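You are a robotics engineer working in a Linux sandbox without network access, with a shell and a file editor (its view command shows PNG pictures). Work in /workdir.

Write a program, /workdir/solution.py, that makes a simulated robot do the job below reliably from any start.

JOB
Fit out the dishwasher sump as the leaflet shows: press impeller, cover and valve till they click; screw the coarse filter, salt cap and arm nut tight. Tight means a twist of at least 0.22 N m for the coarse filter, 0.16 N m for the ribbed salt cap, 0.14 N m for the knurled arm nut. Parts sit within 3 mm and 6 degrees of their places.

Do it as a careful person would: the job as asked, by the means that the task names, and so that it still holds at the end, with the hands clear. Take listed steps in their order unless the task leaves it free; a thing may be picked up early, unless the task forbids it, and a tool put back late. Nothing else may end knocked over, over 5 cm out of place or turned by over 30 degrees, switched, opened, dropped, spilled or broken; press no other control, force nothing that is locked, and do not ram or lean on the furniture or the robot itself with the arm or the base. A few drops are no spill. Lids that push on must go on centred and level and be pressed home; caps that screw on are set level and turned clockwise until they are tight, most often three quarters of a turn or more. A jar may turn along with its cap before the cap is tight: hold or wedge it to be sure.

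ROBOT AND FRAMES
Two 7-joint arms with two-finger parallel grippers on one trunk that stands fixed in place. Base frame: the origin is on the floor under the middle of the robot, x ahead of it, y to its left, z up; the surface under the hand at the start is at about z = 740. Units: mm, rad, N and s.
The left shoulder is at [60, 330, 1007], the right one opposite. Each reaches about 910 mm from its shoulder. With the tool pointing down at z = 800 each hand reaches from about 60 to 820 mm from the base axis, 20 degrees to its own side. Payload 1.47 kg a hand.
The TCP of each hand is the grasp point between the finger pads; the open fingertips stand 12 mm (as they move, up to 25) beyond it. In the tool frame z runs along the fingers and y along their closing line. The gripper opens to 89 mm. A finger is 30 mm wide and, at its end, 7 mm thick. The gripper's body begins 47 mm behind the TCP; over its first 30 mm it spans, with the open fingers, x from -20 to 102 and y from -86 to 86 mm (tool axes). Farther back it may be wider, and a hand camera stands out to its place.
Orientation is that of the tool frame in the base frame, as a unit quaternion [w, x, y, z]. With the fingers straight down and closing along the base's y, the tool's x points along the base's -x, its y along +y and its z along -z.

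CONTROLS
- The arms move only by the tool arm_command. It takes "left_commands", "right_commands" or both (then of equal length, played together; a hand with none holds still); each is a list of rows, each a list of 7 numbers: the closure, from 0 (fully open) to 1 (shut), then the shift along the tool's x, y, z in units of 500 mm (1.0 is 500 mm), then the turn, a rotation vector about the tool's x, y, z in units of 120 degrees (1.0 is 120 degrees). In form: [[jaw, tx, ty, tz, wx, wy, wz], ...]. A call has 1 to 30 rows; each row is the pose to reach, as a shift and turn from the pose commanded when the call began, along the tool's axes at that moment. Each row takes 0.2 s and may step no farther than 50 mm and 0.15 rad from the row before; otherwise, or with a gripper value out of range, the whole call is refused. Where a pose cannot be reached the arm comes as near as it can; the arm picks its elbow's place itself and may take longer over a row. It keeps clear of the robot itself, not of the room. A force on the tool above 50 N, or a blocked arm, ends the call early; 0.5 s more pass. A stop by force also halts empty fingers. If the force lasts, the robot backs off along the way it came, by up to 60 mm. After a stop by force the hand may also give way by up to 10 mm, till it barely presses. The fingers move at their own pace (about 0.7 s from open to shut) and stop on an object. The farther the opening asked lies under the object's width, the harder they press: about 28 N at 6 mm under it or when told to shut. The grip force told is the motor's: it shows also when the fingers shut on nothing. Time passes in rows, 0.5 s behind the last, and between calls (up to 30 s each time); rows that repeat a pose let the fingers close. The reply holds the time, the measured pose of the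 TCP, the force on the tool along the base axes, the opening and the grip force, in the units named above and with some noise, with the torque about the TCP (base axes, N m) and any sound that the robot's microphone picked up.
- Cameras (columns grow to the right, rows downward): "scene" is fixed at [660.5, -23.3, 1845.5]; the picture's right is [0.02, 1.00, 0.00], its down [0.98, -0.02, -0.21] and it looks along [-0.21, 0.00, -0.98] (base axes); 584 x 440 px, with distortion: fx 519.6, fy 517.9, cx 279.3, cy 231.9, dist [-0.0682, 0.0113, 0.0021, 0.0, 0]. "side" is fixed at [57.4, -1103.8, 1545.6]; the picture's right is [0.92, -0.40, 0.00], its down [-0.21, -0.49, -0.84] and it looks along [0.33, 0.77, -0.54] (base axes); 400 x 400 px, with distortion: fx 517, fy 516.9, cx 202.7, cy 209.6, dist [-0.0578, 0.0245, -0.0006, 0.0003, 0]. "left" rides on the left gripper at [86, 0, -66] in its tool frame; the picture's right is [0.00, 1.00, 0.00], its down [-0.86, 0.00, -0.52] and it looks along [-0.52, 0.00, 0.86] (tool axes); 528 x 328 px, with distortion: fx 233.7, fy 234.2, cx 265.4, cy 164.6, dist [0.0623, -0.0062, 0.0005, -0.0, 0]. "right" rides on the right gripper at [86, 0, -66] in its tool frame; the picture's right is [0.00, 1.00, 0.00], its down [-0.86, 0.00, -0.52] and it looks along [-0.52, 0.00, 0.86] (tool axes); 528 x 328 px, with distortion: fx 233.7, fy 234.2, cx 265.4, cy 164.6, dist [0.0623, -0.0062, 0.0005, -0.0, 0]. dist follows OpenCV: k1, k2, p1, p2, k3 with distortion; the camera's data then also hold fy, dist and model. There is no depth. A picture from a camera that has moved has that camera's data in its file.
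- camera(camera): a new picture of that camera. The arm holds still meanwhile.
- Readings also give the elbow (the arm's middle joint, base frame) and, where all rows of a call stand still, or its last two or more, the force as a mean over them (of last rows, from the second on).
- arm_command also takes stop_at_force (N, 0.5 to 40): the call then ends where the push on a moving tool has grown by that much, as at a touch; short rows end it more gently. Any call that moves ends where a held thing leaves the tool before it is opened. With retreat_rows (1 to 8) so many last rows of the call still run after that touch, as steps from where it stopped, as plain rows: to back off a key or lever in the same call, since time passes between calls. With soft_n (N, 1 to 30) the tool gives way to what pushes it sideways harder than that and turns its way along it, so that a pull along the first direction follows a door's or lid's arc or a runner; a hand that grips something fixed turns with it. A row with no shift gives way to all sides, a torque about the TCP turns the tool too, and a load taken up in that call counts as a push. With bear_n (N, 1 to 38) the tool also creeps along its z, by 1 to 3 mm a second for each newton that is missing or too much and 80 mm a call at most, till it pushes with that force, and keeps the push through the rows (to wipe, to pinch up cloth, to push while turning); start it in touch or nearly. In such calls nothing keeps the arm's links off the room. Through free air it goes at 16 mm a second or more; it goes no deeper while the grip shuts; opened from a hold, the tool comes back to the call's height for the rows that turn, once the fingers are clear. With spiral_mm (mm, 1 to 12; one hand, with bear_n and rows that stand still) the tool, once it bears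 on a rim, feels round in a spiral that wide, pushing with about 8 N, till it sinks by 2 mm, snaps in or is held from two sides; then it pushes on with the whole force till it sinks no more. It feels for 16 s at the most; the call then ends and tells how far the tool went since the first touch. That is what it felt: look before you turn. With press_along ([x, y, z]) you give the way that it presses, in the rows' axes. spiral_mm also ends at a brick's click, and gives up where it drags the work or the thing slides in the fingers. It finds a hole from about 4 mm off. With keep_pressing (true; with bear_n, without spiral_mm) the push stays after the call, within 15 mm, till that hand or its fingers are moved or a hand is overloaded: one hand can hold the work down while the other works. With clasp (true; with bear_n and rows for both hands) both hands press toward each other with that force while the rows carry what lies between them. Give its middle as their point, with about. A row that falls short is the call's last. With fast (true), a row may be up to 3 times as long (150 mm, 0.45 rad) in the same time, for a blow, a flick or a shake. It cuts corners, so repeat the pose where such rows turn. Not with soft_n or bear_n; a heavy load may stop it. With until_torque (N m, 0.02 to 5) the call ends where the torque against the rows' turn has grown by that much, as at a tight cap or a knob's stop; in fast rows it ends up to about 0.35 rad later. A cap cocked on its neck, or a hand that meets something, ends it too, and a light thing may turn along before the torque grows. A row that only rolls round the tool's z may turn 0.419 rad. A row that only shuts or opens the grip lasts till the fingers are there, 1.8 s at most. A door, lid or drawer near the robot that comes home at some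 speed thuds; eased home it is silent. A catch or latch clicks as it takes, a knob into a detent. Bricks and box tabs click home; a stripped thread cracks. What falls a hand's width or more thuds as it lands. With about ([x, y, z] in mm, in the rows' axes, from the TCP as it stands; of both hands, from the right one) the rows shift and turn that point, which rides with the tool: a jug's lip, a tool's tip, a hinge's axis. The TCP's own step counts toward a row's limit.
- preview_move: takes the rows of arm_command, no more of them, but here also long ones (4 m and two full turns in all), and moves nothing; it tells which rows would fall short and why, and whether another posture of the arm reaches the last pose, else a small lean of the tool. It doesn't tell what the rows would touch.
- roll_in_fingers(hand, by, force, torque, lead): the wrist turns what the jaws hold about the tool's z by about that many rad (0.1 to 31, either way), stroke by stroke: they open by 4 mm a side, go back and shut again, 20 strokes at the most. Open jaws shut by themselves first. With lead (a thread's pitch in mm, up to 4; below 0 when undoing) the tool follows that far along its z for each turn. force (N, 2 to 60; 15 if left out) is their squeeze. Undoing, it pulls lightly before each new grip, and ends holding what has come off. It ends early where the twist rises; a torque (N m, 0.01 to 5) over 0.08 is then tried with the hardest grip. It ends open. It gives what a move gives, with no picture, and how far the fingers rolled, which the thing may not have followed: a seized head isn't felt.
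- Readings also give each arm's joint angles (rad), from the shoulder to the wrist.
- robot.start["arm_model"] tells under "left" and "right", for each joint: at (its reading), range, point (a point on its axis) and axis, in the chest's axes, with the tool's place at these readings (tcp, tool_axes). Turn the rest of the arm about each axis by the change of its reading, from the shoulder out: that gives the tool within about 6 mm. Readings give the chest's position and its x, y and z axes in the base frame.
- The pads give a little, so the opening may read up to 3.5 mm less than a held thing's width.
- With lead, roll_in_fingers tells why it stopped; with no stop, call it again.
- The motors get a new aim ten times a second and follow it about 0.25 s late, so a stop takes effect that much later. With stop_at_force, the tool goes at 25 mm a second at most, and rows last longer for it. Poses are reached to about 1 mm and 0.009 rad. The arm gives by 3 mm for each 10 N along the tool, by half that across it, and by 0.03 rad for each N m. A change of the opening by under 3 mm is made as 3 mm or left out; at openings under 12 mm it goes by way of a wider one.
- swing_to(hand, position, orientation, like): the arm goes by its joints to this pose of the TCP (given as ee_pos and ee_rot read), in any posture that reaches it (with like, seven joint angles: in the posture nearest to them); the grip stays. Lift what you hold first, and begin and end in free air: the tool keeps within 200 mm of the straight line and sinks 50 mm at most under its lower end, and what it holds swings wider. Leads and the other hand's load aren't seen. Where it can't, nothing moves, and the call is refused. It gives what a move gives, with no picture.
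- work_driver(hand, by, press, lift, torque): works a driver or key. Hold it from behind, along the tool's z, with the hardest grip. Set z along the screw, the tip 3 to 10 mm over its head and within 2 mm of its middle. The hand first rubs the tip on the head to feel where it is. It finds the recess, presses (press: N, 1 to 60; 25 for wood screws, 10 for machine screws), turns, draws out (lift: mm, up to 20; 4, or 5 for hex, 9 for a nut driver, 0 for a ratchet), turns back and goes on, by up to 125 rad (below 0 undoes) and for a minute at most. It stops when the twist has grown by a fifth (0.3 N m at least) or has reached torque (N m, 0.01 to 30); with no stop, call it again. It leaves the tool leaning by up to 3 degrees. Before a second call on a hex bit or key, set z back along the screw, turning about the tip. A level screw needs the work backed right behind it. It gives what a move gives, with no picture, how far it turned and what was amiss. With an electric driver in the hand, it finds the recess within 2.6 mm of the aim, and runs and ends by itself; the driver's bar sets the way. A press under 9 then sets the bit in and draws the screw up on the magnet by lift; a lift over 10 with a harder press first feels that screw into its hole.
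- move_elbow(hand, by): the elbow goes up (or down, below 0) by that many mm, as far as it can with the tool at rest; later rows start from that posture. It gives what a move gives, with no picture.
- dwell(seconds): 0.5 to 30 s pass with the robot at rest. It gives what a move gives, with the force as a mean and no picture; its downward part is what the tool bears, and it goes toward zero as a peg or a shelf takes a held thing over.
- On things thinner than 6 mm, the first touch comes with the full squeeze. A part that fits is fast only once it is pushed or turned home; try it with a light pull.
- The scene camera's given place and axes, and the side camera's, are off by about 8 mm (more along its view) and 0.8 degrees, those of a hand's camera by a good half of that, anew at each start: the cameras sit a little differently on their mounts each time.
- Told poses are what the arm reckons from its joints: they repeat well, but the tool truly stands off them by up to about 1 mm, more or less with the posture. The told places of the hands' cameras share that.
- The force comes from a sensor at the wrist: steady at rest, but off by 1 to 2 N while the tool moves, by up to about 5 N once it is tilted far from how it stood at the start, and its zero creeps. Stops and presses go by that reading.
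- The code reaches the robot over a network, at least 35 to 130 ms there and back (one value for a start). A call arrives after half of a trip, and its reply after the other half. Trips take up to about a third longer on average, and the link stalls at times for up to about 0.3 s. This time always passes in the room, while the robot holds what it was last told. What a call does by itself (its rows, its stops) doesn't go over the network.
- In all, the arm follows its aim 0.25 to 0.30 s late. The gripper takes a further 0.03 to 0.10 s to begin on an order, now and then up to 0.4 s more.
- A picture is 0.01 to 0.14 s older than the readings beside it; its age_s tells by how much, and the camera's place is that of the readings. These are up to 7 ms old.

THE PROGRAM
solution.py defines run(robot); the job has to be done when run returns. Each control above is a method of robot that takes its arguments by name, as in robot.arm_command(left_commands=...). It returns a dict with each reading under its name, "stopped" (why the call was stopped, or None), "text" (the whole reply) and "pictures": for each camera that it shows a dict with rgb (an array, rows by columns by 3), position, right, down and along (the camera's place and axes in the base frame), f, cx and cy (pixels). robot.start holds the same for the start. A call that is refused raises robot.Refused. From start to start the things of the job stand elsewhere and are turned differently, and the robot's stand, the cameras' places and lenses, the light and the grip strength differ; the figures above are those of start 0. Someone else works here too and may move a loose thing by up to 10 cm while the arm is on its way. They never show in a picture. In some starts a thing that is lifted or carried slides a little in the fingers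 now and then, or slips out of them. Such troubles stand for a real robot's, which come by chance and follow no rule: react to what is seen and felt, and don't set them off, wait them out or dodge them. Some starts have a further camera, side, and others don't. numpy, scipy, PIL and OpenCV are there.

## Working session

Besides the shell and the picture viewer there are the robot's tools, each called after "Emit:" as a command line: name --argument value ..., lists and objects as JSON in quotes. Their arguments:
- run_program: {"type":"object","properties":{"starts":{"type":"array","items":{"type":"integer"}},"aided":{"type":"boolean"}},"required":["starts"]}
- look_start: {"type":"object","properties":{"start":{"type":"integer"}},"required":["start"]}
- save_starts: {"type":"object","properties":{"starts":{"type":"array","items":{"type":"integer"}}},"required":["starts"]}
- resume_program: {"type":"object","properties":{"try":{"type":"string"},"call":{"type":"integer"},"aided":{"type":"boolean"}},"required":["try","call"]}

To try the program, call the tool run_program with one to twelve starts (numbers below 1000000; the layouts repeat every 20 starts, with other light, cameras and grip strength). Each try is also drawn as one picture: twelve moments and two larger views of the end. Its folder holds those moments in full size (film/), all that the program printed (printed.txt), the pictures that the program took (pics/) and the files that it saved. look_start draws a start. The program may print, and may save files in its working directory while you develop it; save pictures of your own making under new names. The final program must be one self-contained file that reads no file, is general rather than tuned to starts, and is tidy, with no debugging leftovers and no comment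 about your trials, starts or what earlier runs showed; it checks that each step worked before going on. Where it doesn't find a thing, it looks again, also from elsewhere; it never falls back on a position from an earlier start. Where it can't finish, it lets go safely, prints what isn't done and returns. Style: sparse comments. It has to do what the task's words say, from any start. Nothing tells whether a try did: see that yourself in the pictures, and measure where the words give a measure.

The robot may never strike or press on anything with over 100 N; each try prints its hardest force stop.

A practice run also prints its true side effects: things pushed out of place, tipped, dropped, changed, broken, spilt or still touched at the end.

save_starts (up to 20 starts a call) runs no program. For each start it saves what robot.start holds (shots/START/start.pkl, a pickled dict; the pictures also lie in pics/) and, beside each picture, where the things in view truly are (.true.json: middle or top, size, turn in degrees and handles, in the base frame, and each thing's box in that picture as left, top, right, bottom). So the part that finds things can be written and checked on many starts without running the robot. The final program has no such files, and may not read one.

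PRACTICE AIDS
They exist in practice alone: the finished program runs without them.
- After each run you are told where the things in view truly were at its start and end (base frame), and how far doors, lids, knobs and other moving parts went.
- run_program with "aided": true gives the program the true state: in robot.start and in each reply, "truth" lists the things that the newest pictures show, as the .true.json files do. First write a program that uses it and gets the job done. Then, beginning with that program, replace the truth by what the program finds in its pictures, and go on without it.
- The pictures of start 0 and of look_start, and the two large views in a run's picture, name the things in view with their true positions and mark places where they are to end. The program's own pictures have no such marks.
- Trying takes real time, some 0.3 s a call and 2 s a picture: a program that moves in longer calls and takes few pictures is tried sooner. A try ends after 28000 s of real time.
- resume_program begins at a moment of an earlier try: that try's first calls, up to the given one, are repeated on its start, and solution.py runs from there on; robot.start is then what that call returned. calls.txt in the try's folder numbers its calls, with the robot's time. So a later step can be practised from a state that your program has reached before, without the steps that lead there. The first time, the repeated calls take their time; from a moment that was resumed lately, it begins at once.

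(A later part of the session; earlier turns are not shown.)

```bash
cd /workdir/dev; cat dbg.py; cat off.py ed.py build.sh; cat /tmp/x5.py; cat /tmp/c.sh
```

```text
import pickle, functools, traceback, copy
np.set_printoptions(precision=1, suppress=True, linewidth=220)
LOG = open('log.txt', 'w')
class G: job = None; n = 0; t = 0; depth = 0; step = 'start'; truth = {}; last = None
def log(*a): print('%4.0f' % G.t, ' ' * G.depth, *a, file=LOG, flush=True)
SKIP = ('ee_', 'wrist_force', 'torque:', 'grip_width', 'finger_force', 'joint angles', 'elbow:', 'chest', 'joints allow', 'hardest', 'stops so far', 'time:', 'mean force')
def extra(reply): return [l[:200] for l in reply['text'].split('\n') if l and not any(k in l[:30] for k in SKIP)]
def rel(p):
    d = G.job.bench.deck
    return p - d if d is not None else p
def state(a): return '%s %s yaw %.2f F %s Tz %.2f w %.1f/%.0f' % (a.side[0], rel(a.pos), a.yaw, a.force, a.torque[2], a.opening, a.squeeze)
_read = Arm.read
def read(self, reply):
    out = _read(self, reply); G.t = reply.get('time', G.t)
    if G.job and reply is not G.last and extra(reply): log('!', state(self), extra(reply))
    G.last = reply
    return out
Arm.read = read
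def look(self):
    out = self.robot.camera(camera=self.side)
    pic = dict(out['pictures'][self.side]); v = View(pic, self); G.n += 1
    G.truth = {t['name']: t for t in out.get('truth', [])}
    b = G.job.bench
    pic.update(truth=out.get('truth', []), opening=self.opening, side=self.side, mount=self.mount.copy(), bias=self.bias, hold=self.hold, load=self.load and self.load.name,
               camera_place=self.camera_place, camera_axes=self.camera_axes,
               bench=dict(board=b.board, board_yaw=b.board_yaw, deck=copy.copy(b.deck), deck_yaw=b.deck_yaw, parts=[(p.foot, p.yaw, p.placed, p.fitted) for p in b.parts]))
    name = '%03d_%s' % (G.n, G.step.replace(' ', '_'))
    pickle.dump(pic, open(name + '.pkl', 'wb'))
    t = G.truth.get(G.step)
    log('look', name, *(['TRUE', rel(np.r_[t['centre'][:2], t['foot_top_z'][0]]), t['yaw'] + 90, 'tilt', t['tilt']] if t else []))
    return v
Arm.look = look
def show(x):
    if isinstance(x, Part): return x.name + ('@%s %.0f' % (rel(x.foot), np.degrees(x.yaw)) if x.foot is not None else '')
    if isinstance(x, Arm): return state(x)
    if isinstance(x, Sighting): return 'seen %s score %.2f (%.2f %.2f %.2f) tilt %.1f yaw %.1f' % (rel(x.foot), x.score, x.shown, x.support, x.colour, np.degrees(x.tilt), np.degrees(x.yaw))
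    if isinstance(x, View): return ''
    if isinstance(x, np.ndarray) and x.ndim > 1: return ''
    if isinstance(x, float): return '%.2f' % x
    if isinstance(x, list): return '[' + ', '.join(show(k) for k in x[:2]) + ']' if not (x and isinstance(x[0], tuple)) else ''
    return str(x)
def trace(cls, name, enter=False, after=None):
    f = getattr(cls, name)
    @functools.wraps(f)
    def g(self, *a, **k):
        if name == 'install': G.step = a[0].name
        if enter: log('>', name, *[show(x) for x in a])
        G.depth += 1
        try: out = f(self, *a, **k)
        except Exception as e:
            G.depth -= 1; log('X', name, repr(e)[:300]); raise
        G.depth -= 1
        log('<', name, *([state(self)] if cls is Arm else []), *[show(x) for x in a], k or '', '->', show(out) if out is not None else '', after(self, *a) if after else '')
        return out
    setattr(cls, name, g)
def deck(lo, *a):
    t = G.truth.get('sump housing'); b = lo.bench
    return 'deck %s %.1f' % (b.deck, np.degrees(b.deck_yaw)) + (' true %s %s' % (np.array(t['centre'][:2]) + [0, 11], t['yaw'] + 90) if t else '')
for n in ('install', 'let_go', 'set_down', 'set_right', 'stroke_down'): trace(Job, n, True)
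for n in ('grip', 'insert', 'feel', 'press', 'screw', 'lay', 'wind_back', 'hook', 'square_up', 'ease_in'): trace(Job, n)
trace(Lookout, 'hunt', True)
for n in ('locate', 'in_place', 'assign', 'line_up', 'sits', 'poses'): trace(Lookout, n, after=(lambda lo, a: 'hold %s' % a.hold) if n == 'line_up' else None)
trace(Lookout, 'follow_housing', after=deck)
trace(Lookout, 'calibrate', after=lambda lo, a: 'mount %s %s ' % (a.mount[:3], np.degrees(a.mount[3:])) + deck(lo))
trace(Lookout, 'touch_board', after=lambda lo, a: 'bias %.1f' % a.bias)
for n in ('lower', 'twist', 'release', 'nudge', 'wiggle', 'drag'): trace(Arm, n)
_assign = Lookout.assign.__wrapped__
def assign(self, options, parts):
    out = _assign(self, options, parts)
    if parts: log('assign', [show(p) for p in parts if p not in out], 'left', [p.name for p in out])
    return out
Lookout.assign = assign
_fit = fit
def fit(view, shape, *a, **k):
    s = _fit(view, shape, *a, **k)
    if traceback.extract_stack(limit=2)[0].name in ('line_up', 'locate'): log('  fit', show(s))
    return s
ONLY = None
def run(robot):
    G.job = job = Job(robot)
    if ONLY:
        inst = job.install
        job.install = lambda p: inst(p) if any(k in p.name for k in ONLY) else None
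    try: undone = job.do()
    except Exception:
        log(traceback.format_exc()); raise
    log('UNDONE', undone); print('undone', len(undone), undone[:1])
G.drop = None
_command = Arm.command
def command(self, rows, **options):
    if G.drop is not None and self.load:
        rows = [list(r) for r in rows]
        for r in rows:
            G.drop -= 1
            if G.drop < 0: self.jaw = r[0] = 1 - (self.load.width + 6) / 89
        if G.drop < 0: G.drop = None; log('DROP')
    return _command(self, rows, **options)
Arm.command = command

_holds = Arm.holds
def holds(self, *a):
    ok = _holds(self, *a)
    if not ok: log('not holding', state(self))
    return ok
Arm.holds = holds
import sys,glob,pickle,time,types,os
sys.path.insert(0,'/workdir/dev')
import vis
for f in sorted(glob.glob('/workdir/dev/src/*.py')): exec(compile(open(f).read(),f,'exec'))
np.set_printoptions(precision=2,suppress=True,linewidth=200)
def arms(i):
    r=types.SimpleNamespace(start=vis.start(i)); return {s:Arm(r,s) for s in('left','right')}
def V(path,arm):
    p=pickle.load(open(path+'.pkl','rb')); arm.opening=p['opening']; v=View(p,arm); v.truth={t['name']:t for t in p.get('truth',[])}; return v
def draw(v,items,sc=2,k=0):
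    im=cv2.resize(np.clip(v.rgb*(0.6+0.4*v.usable[...,None]),0,255).astype(np.uint8)[...,::-1],None,fx=sc,fy=sc,interpolation=cv2.INTER_CUBIC)
    for s in items:
        if s.matches is None: continue
        for u in v.project(s.foot+s.matches[k][0]@s.rot.T): cv2.circle(im,tuple(int(round(x)) for x in (u+.5)*sc-.5),1,(0,0,255),-1)
    return im
def VV(path):
    p=pickle.load(open(path,'rb'))
    a=types.SimpleNamespace(mount=p['mount'],opening=p['opening'],camera_axes=p['camera_axes'],camera_place=p['camera_place'],bias=p['bias'])
    v=View(p,a); v.p=p; v.truth={t['name']:t for t in p['truth']}
    b=v.bench=Bench(kit()); s=p['bench']; b.deck,b.deck_yaw,b.board,b.board_yaw=s['deck'].copy(),s['deck_yaw'],s['board'],s['board_yaw']
    for q,(f,y,pl,fi) in zip(b.parts,s['parts']): q.foot,q.yaw,q.placed,q.fitted=f,y,pl,fi
    v.P={q.name.split()[0]:q for q in b.parts}; v.lo=Lookout(None,None,b)
    return v
def G(run,s,n): return VV(glob.glob('/workdir/runs/%03d_start%d/%03d_*.pkl'%(run,s,n))[0])
def tfoot(v,p):
    t=v.truth.get(p.name); return None if t is None else np.r_[t['centre'][:2],t['foot_top_z'][0]]
def S(s): return '%s yaw %.0f tilt %.1f score %.2f (%.2f %.2f %.2f)'%(s.foot,np.degrees(s.yaw),np.degrees(s.tilt),s.score,s.shown,s.support,s.colour)
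def sub(f, a, b):
    s=open(f).read(); assert s.count(a)==1,(f,a,s.count(a)); open(f,'w').write(s.replace(a,b))
def between(f, a, b, new):
    s=open(f).read(); i=s.index(a); j=s.index(b,i) if b else len(s); open(f,'w').write(s[:i]+new+s[j:])
A,B,C,D,E,F=['/workdir/dev/src/'+n+'.py' for n in ('a_model','b_vision','c_arm','d_bench','e_lookout','f_job')]
#!/bin/bash
cd /workdir/dev
python3 - "$@" <<'PY'
import sys,glob
parts=[open(f).read().strip('\n') for f in sorted(glob.glob('src/*.py'))+sys.argv[1:]]
open('/workdir/solution.py','w').write('\n\n\n'.join(parts)+'\n')
PY
python3 -c "import ast;ast.parse(open('/workdir/solution.py').read())"
import os
def run(robot):
    rng = np.random.default_rng(int.from_bytes(os.urandom(4), 'little'))
    G.job = job = Job(robot); b, lo = job.bench, job.lookout
    P = {p.name.split()[-1] if p.name.startswith('pump') else p.name.split()[0]: p for p in b.parts}
    job.attempt(3, lo.survey)
    job.attempt(3, job.install, P['micro'])
    p = P['flat']; G.step = p.name
    try:
        a = job.hand_for(p); job.take(a, p)
        yaw = b.best_yaw(a, b.on_deck(SUMP), p, b.deck_yaw)[1]
        for k in range(6):
            lo.go(a, b.on_deck(SUMP, 34) - tool(yaw) @ a.hold, yaw)
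            skew = lo.line_up(a); yaw += wrap(b.deck_yaw + np.pi / 2 - skew - yaw, np.pi)
            an = rng.uniform(0, 7); e = np.array([np.cos(an), np.sin(an), 0]) * rng.uniform(0.7, 2.0) * (k > 0); ey = rng.normal(0, 0.009) * (k > 0)
            force = (4, 8)[k % 2]
            pos = b.on_deck(SUMP, 15) - tool(yaw) @ a.hold; goal = pos[2] - 15
            a.settle(pos + e - rot_z(a.bearing(pos)) @ [0.6, 0, 0], tool(yaw + ey))
            e = a.pos - pos; ey = a.yaw - yaw
            a.lower(goal, 5); res = [a.pos[2] - goal]
            for size in (1.2, 1.8, 2.4, 2.4):
                if a.pos[2] > goal + 0.8:
                    a.wiggle(size, force); res.append(a.pos[2] - goal)
            log('TRIAL', k, 'F', force, e[:2], 'yaw %.1f' % np.degrees(ey), 'skew %.1f' % np.degrees(skew), '->', np.array(res), 'F', a.force)
            a.rise(20)
        job.insert(a, p); job.lay(a, p); p.fitted = True
    except Trouble as t:
        log('TROUBLE', t); job.let_go()
    for n in ('seal', 'short'):
        p = P[n]; G.step = p.name
        try:
            a = job.hand_for(p); job.take(a, p)
            yaw = b.best_yaw(a, b.on_deck(p.place, p.rest), p, b.deck_yaw if n == 'short' else None)[1]
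            G.drop = int(rng.integers(6, 24)); log('PLAN', G.drop)
            try:
                lo.go(a, b.on_deck(p.place, p.entry + 22) - tool(yaw) @ a.hold, yaw)
                if G.drop is not None: G.drop = 0; a.line(a.pos)
            except Trouble as t: log('TROUBLE', t)
            G.drop = None; a.load = None; p.lost_at = a.pos
        except Trouble as t:
            log('TROUBLE', t); job.let_go()
        def recover():
            askew = lo.hunt(p, p.lost_at)
            if askew: job.set_right(p, askew)
            if not p.placed: lo.locate(job.hand_for(p), p)
        log('RECOVERED', n, job.attempt(3, recover))
# c.sh run start pattern count [exclude]
sed 's/  */ /g; s/\[ /[/g; s/ \]/]/g' /workdir/runs/$1_start$2/log.txt | awk "/$3/{f=1} f" | grep -v "${5:-fit seen}" | head -$4 | cut -c1-${6:-190}
```

```bash
cd /workdir/runs; for s in 108 109 110 111 112 113; do echo "== $s"; sed 's/  */ /g; s/\[ /[/g; s/ \]/]/g' 018_start$s/log.txt | grep -B1 -i "rolled\|broke" | cut -c1-260 | head -14; done
```

```text
== 108
 323 < insert r [-45.5 -92.5 39.6] yaw -1.71 F [-2.8 -0.7 4.1] Tz 0.01 w 54.0/28 ribbed salt cap@[-46.2 -91.9 5.] -188 -> 
 380 ! r [-46.1 -92.8 34.3] yaw -0.71 F [-0.5 0.3 -0.3] Tz 0.01 w 67.2/0 ['fingers rolled: 12.374', 'strokes: 6', 'stopped: the twist at the wrist rose to the torque asked for']
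--
 567 < insert r [11.8 -30.6 97.3] yaw 1.49 F [-1.7 -1.5 5.1] Tz -0.03 w 29.7/28 knurled arm nut@[12.1 -30. 60.] -4 -> 
 632 ! r [12.3 -29.6 94.1] yaw -2.34 F [0.2 0.2 -0.4] Tz 0.00 w 44.7/0 ['fingers rolled: 19.548', 'strokes: 7']
 694 ! r [11.7 -30.2 92.4] yaw -2.36 F [0. 0.1 -0.6] Tz 0.00 w 44.7/0 ['fingers rolled: 15.708', 'strokes: 6']
 719 ! r [11.5 -30.1 92.1] yaw -0.75 F [0.4 0.3 -0.6] Tz 0.00 w 44.7/0 ['fingers rolled: 2.321', 'strokes: 3', 'stopped: the twist at the wrist rose to the torque asked for']
== 109
 355 < insert r [-46.6 -92. 38.9] yaw -1.57 F [-1.7 -1.4 4.5] Tz 0.02 w 54.0/28 ribbed salt cap@[-46.1 -91.9 5.] -180 -> 
 411 ! r [-46.9 -92.1 33.3] yaw -0.50 F [0.1 0.2 0.] Tz 0.00 w 67.2/0 ['fingers rolled: 12.235', 'strokes: 6', 'stopped: the twist at the wrist rose to the torque asked for']
--
 603 < insert r [11.7 -31.1 96.6] yaw 1.37 F [-0.8 -0.6 0.6] Tz 0.02 w 29.7/28 knurled arm nut@[11.7 -30.1 60.] -12 -> 
 668 ! r [11.7 -29.9 92.9] yaw -2.14 F [-0.4 0. 0.1] Tz 0.00 w 44.8/0 ['fingers rolled: 19.199', 'strokes: 7']
 732 ! r [11.7 -29.7 90.1] yaw -2.15 F [-0.4 -0.2 0.2] Tz 0.01 w 44.8/0 ['fingers rolled: 15.708', 'strokes: 6']
 757 ! r [11.8 -29.8 89.1] yaw -0.73 F [-0.4 0.3 0.5] Tz 0.01 w 44.8/0 ['fingers rolled: 2.339', 'strokes: 3', 'stopped: the twist at the wrist rose to the torque asked for']
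== 110
 445 < insert r [-46. -91.8 39.4] yaw -1.75 F [0.7 1.8 4.1] Tz 0.02 w 54.0/28 ribbed salt cap@[-45.8 -92.1 5.] -190 -> 
 504 ! r [-45.9 -91.3 34.5] yaw -0.65 F [0.6 0.6 0.1] Tz 0.00 w 67.2/0 ['fingers rolled: 12.462', 'strokes: 6', 'stopped: the twist at the wrist rose to the torque asked for']
== 111
 318 < insert r [-46.4 -92. 39.2] yaw -1.36 F [-1.4 -1.3 4.1] Tz 0.00 w 54.1/28 ribbed salt cap@[-46.7 -91.7 5.] -168 -> 
 376 ! r [-46.7 -91.4 34.6] yaw -0.32 F [-0.2 0.1 -0.1] Tz 0.01 w 67.1/0 ['fingers rolled: 12.305', 'strokes: 6', 'stopped: the twist at the wrist rose to the torque asked for']
--
 565 < insert r [12.8 -31.2 95.1] yaw -1.57 F [-0.2 0.5 0.9] Tz -0.02 w 29.6/28 knurled arm nut@[11.9 -30.1 60.] -180 -> 
 626 ! r [12.5 -29.9 91.4] yaw -2.27 F [-0.1 0.2 0.] Tz 0.00 w 44.7/0 ['fingers rolled: 16.406', 'strokes: 6']
 687 ! r [12.6 -30. 89.7] yaw -2.29 F [0. 0.1 0.] Tz 0.02 w 44.7/0 ['fingers rolled: 15.708', 'strokes: 6']
 722 ! r [13.1 -30.1 89.6] yaw -0.60 F [-0.1 0.1 0.1] Tz 0.02 w 44.7/0 ['fingers rolled: 5.428', 'strokes: 4', 'stopped: the twist at the wrist rose to the torque asked for']
== 112
 321 < insert r [-46.3 -92.9 38.9] yaw -1.42 F [0.3 0.4 1.1] Tz 0.01 w 54.0/28 ribbed salt cap@[-45.9 -92. 5.] -170 -> 
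 381 ! r [-45.9 -93.3 34.1] yaw -0.34 F [0. 0.7 0.4] Tz 0.01 w 67.1/0 ['fingers rolled: 12.165', 'strokes: 6', 'stopped: the twist at the wrist rose to the torque asked for']
--
 573 < insert r [11.4 -30.2 96.4] yaw 1.54 F [-3.9 -2.3 5.6] Tz 0.01 w 29.5/28 knurled arm nut@[11.9 -30. 60.] -2 -> 
 638 ! r [11.4 -29.7 93.6] yaw -2.48 F [-0.1 -0.2 -0.1] Tz 0.02 w 44.8/0 ['fingers rolled: 19.722', 'strokes: 7']
 700 ! r [11.6 -29.9 91.1] yaw -2.48 F [0.3 -0.3 -0.1] Tz 0.02 w 44.8/0 ['fingers rolled: 15.708', 'strokes: 6']
 724 ! r [11.5 -29.8 91.1] yaw -0.49 F [0.1 -0.3 0.] Tz 0.01 w 44.8/0 ['fingers rolled: 1.902', 'strokes: 3', 'stopped: the twist at the wrist rose to the torque asked for']
== 113
 320 < insert r [-46. -91.8 39.] yaw -1.62 F [-2.2 -1.1 3.9] Tz 0.01 w 54.0/28 ribbed salt cap@[-45.3 -92.3 5.] -183 -> 
 377 ! r [-46.3 -91.4 34.7] yaw -0.58 F [0.1 0.4 -0.4] Tz 0.02 w 66.8/0 ['fingers rolled: 12.374', 'strokes: 6', 'stopped: the twist at the wrist rose to the torque asked for']
--
 571 < insert r [11.7 -29.9 96.9] yaw 1.58 F [-4.3 0.2 6.8] Tz 0.02 w 29.5/28 knurled arm nut@[12.2 -29.9 60.] 0 -> 
 638 ! r [11.5 -29.3 94.4] yaw -2.27 F [0.5 0.3 -0.8] Tz 0.02 w 44.8/0 ['fingers rolled: 19.548', 'strokes: 7']
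 702 ! r [11.7 -29. 92.] yaw -2.28 F [0.2 0.5 -1.] Tz 0.01 w 44.8/0 ['fingers rolled: 15.708', 'strokes: 6']
 727 ! r [11.4 -29.2 92.2] yaw -0.59 F [-0.2 0.3 -1.2] Tz 0.01 w 44.8/0 ['fingers rolled: 2.304', 'strokes: 3', 'stopped: the twist at the wrist rose to the torque asked for']
```

```bash
cd /workdir/runs; for s in $(seq 108 119); do echo "== $s: $(grep -c spiral 018_start$s/log.txt) $(tail -1 018_start$s/log.txt | cut -c1-60)"; sed 's/  */ /g; s/\[ /[/g; s/ \]/]/g' 018_start$s/log.txt | awk '/> install/{n=$4" "$5} /first touch|spiral|felt/{print n": "$0}' | cut -c1-240; done
```

```text
== 108: 0  740  UNDONE []
bearing ring@[0.8:  478 ! r [11.7 -30.6 59.6] yaw -1.64 F [0.1 0.3 0.2] Tz 0.00 w 31.5/28 ['the right tool went since the first touch: [-0.7, -0.5, -24.4]', 'stopped in row 3 (right hand): it sank and bears again, or is held from two sides;
== 109: 0  776  UNDONE []
pump impeller@[89.2:  150 ! l [50.3 89.7 34.5] yaw -0.49 F [-0.4 0.1 1.] Tz 0.02 w 11.9/28 ['the left tool went since the first touch: [-1.0, 0.0, -10.2]', 'stopped in row 3 (left hand): it sank and bears again, or is held from two sides; t
pump cover@[4.2:  216 ! l [49.4 89.4 31.6] yaw 0.04 F [-0.5 0.6 0.9] Tz 0.02 w 51.6/27 ['the left tool went since the first touch: [-1.8, -1.6, -6.6]', 'stopped in row 3 (left hand): it sank and bears again, or is held from two sides; the c
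thrust washer@[0.3:  578 ! r [10.9 -31.9 80.1] yaw 1.62 F [0.2 0.3 1.5] Tz 0.00 w 25.9/28 ['the right tool went since the first touch: [-1.4, -1.4, -3.9]', 'stopped in row 3 (right hand): it sank and bears again, or is held from two sides; 
knurled arm:  603 ! r [11.7 -31.1 96.6] yaw 1.37 F [-0.8 -0.6 0.6] Tz 0.02 w 29.7/28 ['the right tool went since the first touch: [-0.7, -0.4, -5.0]', 'stopped in row 3 (right hand): it sank and bears again, or is held from two sides; the c
== 110: 0 1814  UNDONE ['coarse filter', 'bearing ring', 'short spray 
== 111: 0  742  UNDONE []
coarse filter@[-75.5:  423 ! l [-34.9 64.4 48.9] yaw 1.87 F [-0.1 -0.3 -0.1] Tz 0.01 w 9.9/28 ['the left tool went since the first touch: [-2.1, 0.6, -0.2]', 'stopped in row 3 (left hand): it sank and bears again, or is held from two sides;
thrust washer@[1.5:  537 ! r [12.4 -28.3 80.] yaw -1.57 F [0.2 0.4 0.9] Tz 0.01 w 26.0/27 ['the right tool went since the first touch: [0.2, 1.9, -5.0]', 'stopped in row 3 (right hand): it sank and bears again, or is held from two sides; th
knurled arm:  565 ! r [12.8 -31.2 95.1] yaw -1.57 F [-0.2 0.5 0.9] Tz -0.02 w 29.6/28 ['the right tool went since the first touch: [0.5, -1.9, -5.8]', 'stopped in row 3 (right hand): it sank and bears again, or is held from two sides; the c
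== 112: 0  744  UNDONE []
ribbed salt:  321 ! r [-46.3 -92.9 38.9] yaw -1.42 F [0.3 0.4 1.1] Tz 0.01 w 54.0/28 ['the right tool went since the first touch: [-1.5, -1.3, -7.2]', 'stopped in row 3 (right hand): it sank and bears again, or is held from two sides; the c
== 113: 0  748  UNDONE []
pump impeller@[90.:  130 ! l [51.3 89.2 34.3] yaw 1.38 F [0. -0.5 0.5] Tz -0.01 w 11.5/28 ['the left tool went since the first touch: [0.1, -0.6, -9.6]', 'stopped in row 3 (left hand): it sank and bears again, or is held from two sides; the
thrust washer@[-0.4:  547 ! r [11. -31.8 80.6] yaw 1.58 F [0. 0.5 1.1] Tz 0.01 w 26.0/28 ['the right tool went since the first touch: [-1.5, -1.9, -4.4]', 'stopped in row 3 (right hand): it sank and bears again, or is held from two sides; t
== 114: 0  770  UNDONE []
pump impeller@[90.5:  124 ! l [50.9 89.7 35.] yaw -0.63 F [-0.3 0. 1.] Tz 0.01 w 11.9/28 ['the left tool went since the first touch: [-0.7, -0.5, -9.6]', 'stopped in row 3 (left hand): it sank and bears again, or is held from two sides; the
pump cover@[5.4:  189 ! l [49.3 89.5 32.2] yaw 0.13 F [-0.1 -0.2 0.8] Tz 0.00 w 51.1/28 ['the left tool went since the first touch: [-2.1, -0.9, -6.5]', 'stopped in row 3 (left hand): it sank and bears again, or is held from two sides; the 
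== 115: 0  793  UNDONE []
pump impeller@[89.4:  147 ! l [51.1 89.8 34.4] yaw -0.59 F [-0.1 0.2 1.4] Tz 0.02 w 11.5/28 ['the left tool went since the first touch: [-0.9, 0.9, -9.8]', 'stopped in row 3 (left hand): it sank and bears again, or is held from two sides; t
pump cover@[4.9:  216 ! l [50.8 90.1 30.3] yaw -0.06 F [0. -0.1 1.5] Tz 0.02 w 51.2/28 ['the left tool went since the first touch: [-1.2, 1.6, -8.0]', 'heard: snap', 'stopped in row 3 (left hand): it sank and bears again, or is held from tw
knurled arm:  621 ! r [12.4 -31.9 97.2] yaw 1.41 F [1. -0.5 0.6] Tz 0.02 w 29.6/27 ['the right tool went since the first touch: [0.0, -2.4, -5.7]', 'stopped in row 3 (right hand): it sank and bears again, or is held from two sides; the comm
== 116: 0  733  UNDONE []
thrust washer@[0.2:  530 ! r [10.6 -32.1 80.8] yaw 1.50 F [-0.1 -0.4 0.4] Tz -0.01 w 25.2/27 ['the right tool went since the first touch: [-1.7, -1.3, -4.0]', 'stopped in row 3 (right hand): it sank and bears again, or is held from two side
knurled arm:  561 ! r [10.8 -30.8 97.4] yaw 1.49 F [0.5 -0.1 -0.6] Tz -0.02 w 29.5/28 ['the right tool went since the first touch: [-2.3, -0.7, -5.7]', 'stopped in row 3 (right hand): it sank and bears again, or is held from two sides; the 
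== 117: 0 1010  UNDONE []
check valve@[-75.1:  112 ! l [52.1 31.5 28.7] yaw -0.76 F [-11.6 -4.6 9.] Tz -0.01 w 22.4/28 ['the left tool went since the first touch: [-0.5, 0.9, -0.1]']
check valve@[-75.1:  130 ! l [52. 31.3 29.3] yaw -0.76 F [-0.7 -0.8 0.7] Tz -0.01 w 22.4/28 ['the left tool went since the first touch: [-0.8, 1.2, -0.1]', 'stopped in row 3 (left hand): it sank and bears again, or is held from two sides; t
check valve@[-75.1:  158 ! l [51.2 32.7 28.9] yaw -0.75 F [-9. -11.6 7.9] Tz 0.02 w 22.4/28 ['the left tool went since the first touch: [-1.5, 2.2, -0.2]']
pump impeller@[85.7:  353 ! l [47.4 91.5 34.7] yaw -1.46 F [0. -0.6 0.8] Tz 0.00 w 11.9/28 ['the left tool went since the first touch: [-0.7, 0.5, -10.0]', 'stopped in row 3 (left hand): it sank and bears again, or is held from two sides; t
pump cover@[0.2:  426 ! l [47. 92.5 31.3] yaw -1.46 F [0. -0.2 0.8] Tz 0.01 w 51.1/28 ['the left tool went since the first touch: [-1.0, 1.3, -6.7]', 'stopped in row 3 (left hand): it sank and bears again, or is held from two sides; the com
== 118: 0  796  UNDONE []
pump cover@[4.2:  195 ! l [50.3 88.8 32.] yaw 0.13 F [0.2 -0.1 1.9] Tz 0.00 w 51.7/28 ['the left tool went since the first touch: [-0.8, -1.5, -6.6]', 'stopped in row 3 (left hand): it sank and bears again, or is held from two sides; the co
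thrust washer@[0.8:  585 ! r [10.2 -31.5 80.] yaw 1.44 F [0.5 0.1 1.4] Tz 0.02 w 26.0/28 ['the right tool went since the first touch: [-1.7, -1.0, -3.9]', 'stopped in row 3 (right hand): it sank and bears again, or is held from two sides; t
knurled arm:  616 ! r [11.1 -30.8 97.2] yaw 1.43 F [0. -0.1 0.8] Tz 0.02 w 29.5/28 ['the right tool went since the first touch: [-0.7, -0.5, -5.2]', 'stopped in row 3 (right hand): it sank and bears again, or is held from two sides; the com
== 119: 0  768  UNDONE []
pump impeller@[88.9:  131 ! l [50.1 88.7 35.3] yaw 1.69 F [-0.4 0.2 1.8] Tz 0.00 w 11.5/28 ['the left tool went since the first touch: [-1.4, -1.2, -9.5]', 'stopped in row 3 (left hand): it sank and bears again, or is held from two sides; t
pump cover@[3.8:  201 ! l [50. 91.1 32.7] yaw 0.16 F [-0.5 -0.2 1.5] Tz 0.00 w 51.1/28 ['the left tool went since the first touch: [-1.0, 1.8, -6.2]', 'stopped in row 3 (left hand): it sank and bears again, or is held from two sides; the co
```

```bash
cd /workdir/runs; for s in 114 115 116 117 118 119; do echo "== $s"; sed 's/  */ /g; s/\[ /[/g; s/ \]/]/g' 018_start$s/log.txt | grep -B1 -A3 -i "broke" | cut -c1-260 | head -6; grep -i "broke" 018_start$s/calls.txt 018_start$s/printed.txt | head -3 | cut -c1-300; done; ls 018_start114 | grep -v pkl; grep -n roll_in 018_start11[458]/calls.txt | head
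```

```text
== 114
 316 < insert r [-44.8 -92. 39.2] yaw -1.53 F [-2.2 -0.9 4.] Tz 0.01 w 54.0/27 ribbed salt cap@[-45.1 -92.4 5.] -178 -> 
 316 X screw Refused('the controller broke the call off; the robot may have moved')
 316 X install Refused('the controller broke the call off; the robot may have moved')
 316 > let_go
 376 < let_go -> 
 376 > install ribbed salt cap@[-45.1 -92.4 5.] -178
018_start114/printed.txt:the controller broke the call off; the robot may have moved.
== 115
 346 < insert r [-45.7 -92.1 39.1] yaw -1.55 F [-2.8 0.4 6.1] Tz 0.02 w 54.1/28 ribbed salt cap@[-45.6 -92.2 5.] -179 -> 
 346 X screw Refused('the controller broke the call off; the robot may have moved')
 346 X install Refused('the controller broke the call off; the robot may have moved')
 346 > let_go
 406 < let_go -> 
 406 > install ribbed salt cap@[-45.6 -92.2 5.] -179
018_start115/printed.txt:the controller broke the call off; the robot may have moved.
== 116
== 117
== 118
 340 < insert r [-46.9 -91.5 39.] yaw -1.73 F [-1.6 -1.4 4.5] Tz 0.02 w 54.0/28 ribbed salt cap@[-46. -92. 5.] -189 -> 
 340 X screw Refused('the controller broke the call off; the robot may have moved')
 340 X install Refused('the controller broke the call off; the robot may have moved')
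 340 > let_go
 399 < let_go -> 
 399 > install ribbed salt cap@[-46. -92. 5.] -189
018_start118/printed.txt:the controller broke the call off; the robot may have moved.
== 119
 325 < insert r [-46. -91.6 39.4] yaw -1.73 F [-4.4 -3.5 5.4] Tz 0.00 w 53.9/28 ribbed salt cap@[-46.6 -91.7 5.] -190 -> 
 325 X screw Refused('the controller broke the call off; the robot may have moved')
 325 X install Refused('the controller broke the call off; the robot may have moved')
 325 > let_go
 385 < let_go -> 
 385 > install ribbed salt cap@[-46.6 -91.7 5.] -190
018_start119/printed.txt:the controller broke the call off; the robot may have moved.
calls.txt
film
film.png
log.txt
pics
printed.txt
solution.py
018_start114/calls.txt:213:213 401.0 s roll_in_fingers
018_start114/calls.txt:330:330 643.9 s roll_in_fingers
018_start114/calls.txt:331:331 708.1 s roll_in_fingers
018_start114/calls.txt:332:332 744.6 s roll_in_fingers
018_start115/calls.txt:230:230 433.4 s roll_in_fingers
018_start115/calls.txt:345:345 686.9 s roll_in_fingers
018_start115/calls.txt:346:346 747.7 s roll_in_fingers
018_start115/calls.txt:347:347 772.2 s roll_in_fingers
018_start118/calls.txt:223:223 424.7 s roll_in_fingers
018_start118/calls.txt:336:336 682.0 s roll_in_fingers
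```

```bash
/tmp/c.sh 018 110 "> install seal" 75 "fit seen\|follow_hous\|assign\|in_place" 170
```

```text
 197 > install seal ring@[-87.3 -199. -51.4] 0
 203 look 018_seal_ring TRUE [-86.3 -199.9 -50.] 0.0 tilt 0
 203 < locate r [-88.1 -199. 22.6] yaw -1.68 F [0.3 0.2 0.] Tz 0.00 w 20.0/0 seal ring@[-86.5 -200.2 -50.] 0 -> 
 208 < grip r [-64.3 -203.2 -24.2] yaw -1.69 F [0.1 0.5 -0.2] Tz 0.00 w 10.8/28 seal ring@[-86.5 -200.2 -50.] 0 -1.69 -> 
 211 look 019_seal_ring TRUE [-46.3 -91.9 38.] 0.0 tilt 3
 211 < line_up r [-22.8 -96.9 66.1] yaw -1.75 F [0.1 0.5 -0.5] Tz 0.00 w 10.5/28 -> -0.00 hold [0.5 21.9 25.7]
 217 < nudge r [-29.3 -94.6 46.9] yaw -1.75 F [-2.2 -1. 8.9] Tz -0.02 w 10.5/28 [1. -0.2 -0.] 2 9 [0.2 0.7 -0.1] -> 
 217 < nudge r [-29.3 -94.6 46.9] yaw -1.75 F [-2.2 -1. 8.9] Tz -0.02 w 10.5/28 [-0. -0. -1.] 3 5 [0.2 0.7 -0.1] -> 
 220 < nudge r [-28.7 -94.6 46.8] yaw -1.75 F [-2.6 0.3 5.1] Tz -0.06 w 10.5/28 [1. -0.2 -0.] 3 3 [0.2 0.7 -0.1] -> 
 220 < nudge r [-28.7 -94.6 46.8] yaw -1.75 F [-2.6 0.3 5.1] Tz -0.06 w 10.5/28 [-0. -0. -1.] 3 2 [0.2 0.7 -0.1] -> 
 221 < hook r [-28.9 -94.6 46.7] yaw -1.75 F [0.2 0.5 -0.2] Tz 0.00 w 19.5/0 seal ring@[-84.8 -200.7 -50.] 0 -1.75 -> 
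 221 < insert r [-28.9 -94.6 46.7] yaw -1.75 F [0.2 0.5 -0.2] Tz 0.00 w 19.5/0 seal ring@[-45.8 -92.1 0.] -190 -> 
 223 look 020_seal_ring TRUE [-46.6 -91.5 -5.] -3.0 tilt 24
 223 < sits seal ring@[-45.9 -92.1 0.] -190 -> False 
 227 look 021_seal_ring TRUE [-46.6 -90.4 -5.] -3.0 tilt 24
 227 < sits seal ring@[-45.9 -92.1 0.] -190 -> False 
 227 X lay Trouble('the seal ring does not sit right')
 227 X install Trouble('the seal ring does not sit right')
 227 > let_go
 227 < let_go -> 
 227 > install seal ring@[-45.9 -92.1 0.] -190
 227 > hunt seal ring@[-45.9 -92.1 0.] -190 [541.9 -157.8 812.]
 229 look 022_seal_ring TRUE [-46.8 -90.3 -5.] -3.0 tilt 24
 229 < sits seal ring -> False 
 235 look 023_seal_ring TRUE [-46.8 -90.4 -5.] -3.0 tilt 24
 235 < sits seal ring -> False 
 235 < poses [,] seal ring [541.9 -157.8 812.] -> [seen [-46.7 -91.1 12.] score 0.86 (0.65 0.86 0.77) tilt 26.2 yaw -126.0, seen [-46.8 -91.1 12.] score 0.85 (0.67 0.85 0
 235 < hunt seal ring@[-46.7 -91.1 12.] -126 [541.9 -157.8 812.] -> seen [-46.7 -91.1 12.] score 0.86 (0.65 0.86 0.77) tilt 26.2 yaw -126.0 
 235 > set_right seal ring@[-46.7 -91.1 12.] -126 seen [-46.7 -91.1 12.] score 0.86 (0.65 0.86 0.77) tilt 26.2 yaw -126.0
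 235 > stroke_down r [-45.8 -92.1 139.3] yaw 1.54 F [0.2 0.8 -0.1] Tz 0.00 w 88.8/0 seal ring@[-46.7 -91.1 12.] -126 2.38
 250 < lower r [-25.7 -111.8 45.7] yaw 0.81 F [1.7 -1.6 3.3] Tz -0.01 w 0.0/23 858.26 3 -> 
 252 < drag r [-23.4 -114. 41.3] yaw 0.81 F [0.1 0.6 0.] Tz 0.00 w 0.0/23 [4. -3.8 -0.] 3 -> 
 255 < lower r [-22.8 -114.2 34.6] yaw 0.81 F [-1.4 0. 4.] Tz 0.02 w 0.0/22 840.26 4 -> 
 256 < stroke_down r [-23.1 -114.9 62.9] yaw 0.81 F [0.1 0.6 0.1] Tz -0.01 w 0.0/23 seal ring@[-45.9 -92.1 0.] -126 2.38 -> 
 256 < set_right seal ring@[-45.9 -92.1 0.] -126 seen [-46.7 -91.1 12.] score 0.86 (0.65 0.86 0.77) tilt 26.2 yaw -126.0 -> 
 258 look 024_seal_ring TRUE [-44.9 -92.4 -5.] -5.0 tilt 24
 258 < sits seal ring@[-45.8 -92.1 0.] -126 -> False 
 261 look 025_seal_ring TRUE [-44.7 -92.5 -5.] -5.0 tilt 24
 261 < sits seal ring@[-45.8 -92.1 0.] -126 -> False 
 261 X lay Trouble('the seal ring does not sit right')
 261 X install Trouble('the seal ring does not sit right')
 261 > let_go
 261 < let_go -> 
 261 > install seal ring@[-45.8 -92.1 0.] -126
 261 > hunt seal ring@[-45.8 -92.1 0.] -126 [542. -157.5 812.]
 264 look 026_seal_ring TRUE [-44.8 -92.5 -5.] -5.0 tilt 24
 264 < sits seal ring -> False 
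 270 look 027_seal_ring TRUE [-44.8 -92.4 -5.] -5.0 tilt 24
 270 < sits seal ring -> False 
 270 < poses [,] seal ring [542. -157.5 812.] -> [seen [-45.5 -92.9 10.9] score 0.92 (0.63 0.92 0.90) tilt 26.2 yaw 47.4, seen [-45.5 -93. 11.] score 0.91 (0.62 0.91 0.87
 270 < hunt seal ring@[-45.5 -92.9 10.9] 47 [542. -157.5 812.] -> seen [-45.5 -92.9 10.9] score 0.92 (0.63 0.92 0.90) tilt 26.2 yaw 47.4 
 270 > set_right seal ring@[-45.5 -92.9 10.9] 47 seen [-45.5 -92.9 10.9] score 0.92 (0.63 0.92 0.90) tilt 26.2 yaw 47.4
 270 > stroke_down r [-46. -91.9 139.8] yaw 1.54 F [0.1 0.6 -0.5] Tz 0.00 w 88.5/0 seal ring@[-45.5 -92.9 10.9] 47 -0.87
 286 < lower r [-62.5 -72.5 46.8] yaw 0.71 F [-0.6 0.4 2.5] Tz 0.00 w 0.0/23 858.26 3 -> 
 288 < drag r [-66.9 -68.6 42.1] yaw 0.71 F [0.5 0.5 0.] Tz 0.00 w 0.0/23 [-3.5 4.2 -0.] 3 -> 
 292 < lower r [-65.8 -68.2 34.7] yaw 0.71 F [0.3 -0.2 5.2] Tz 0.01 w 0.0/23 840.26 4 -> 
 294 < stroke_down r [-65.6 -68.9 64.1] yaw 0.71 F [0.3 0.6 -0.4] Tz 0.00 w 0.0/22 seal ring@[-45.9 -92.1 0.] 47 -0.87 -> 
 294 < set_right seal ring@[-45.9 -92.1 0.] 47 seen [-45.5 -92.9 10.9] score 0.92 (0.63 0.92 0.90) tilt 26.2 yaw 47.4 -> 
 295 look 028_seal_ring TRUE [-46.9 -90.7 -5.] -7.0 tilt 24
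 295 < sits seal ring@[-45.8 -92.1 0.] 47 -> False 
 299 look 029_seal_ring TRUE [-46.9 -90.4 -5.] -7.0 tilt 24
 299 < sits seal ring@[-45.9 -92. 0.] 47 -> False 
 299 X lay Trouble('the seal ring does not sit right')
 299 X install Trouble('the seal ring does not sit right')
 299 > let_go
 299 < let_go -> 
 299 > install seal ring@[-45.9 -92. 0.] 47
 299 > hunt seal ring@[-45.9 -92. 0.] 47 [542. -157.6 812.]
 301 look 030_seal_ring TRUE [-46.9 -90.5 -5.] -7.0 tilt 24
 301 < sits seal ring -> False 
 307 look 031_seal_ring TRUE [-46.6 -90.2 -5.] -7.0 tilt 24
 307 < sits seal ring -> False 
 307 < poses [,] seal ring [542. -157.6 812.] -> [seen [-46.7 -91.1 11.9] score 0.87 (0.67 0.87 0.75) tilt 26.2 yaw -136.6, seen [-46.7 -91.1 11.9] score 0.85 (0.67 0.85 
 307 < hunt seal ring@[-46.7 -91.1 11.9] -137 [542. -157.6 812.] -> seen [-46.7 -91.1 11.9] score 0.87 (0.67 0.87 0.75) tilt 26.2 yaw -136.6 
 307 > set_right seal ring@[-46.7 -91.1 11.9] -137 seen [-46.7 -91.1 11.9] score 0.87 (0.67 0.87 0.75) tilt 26.2 yaw -136.6
```

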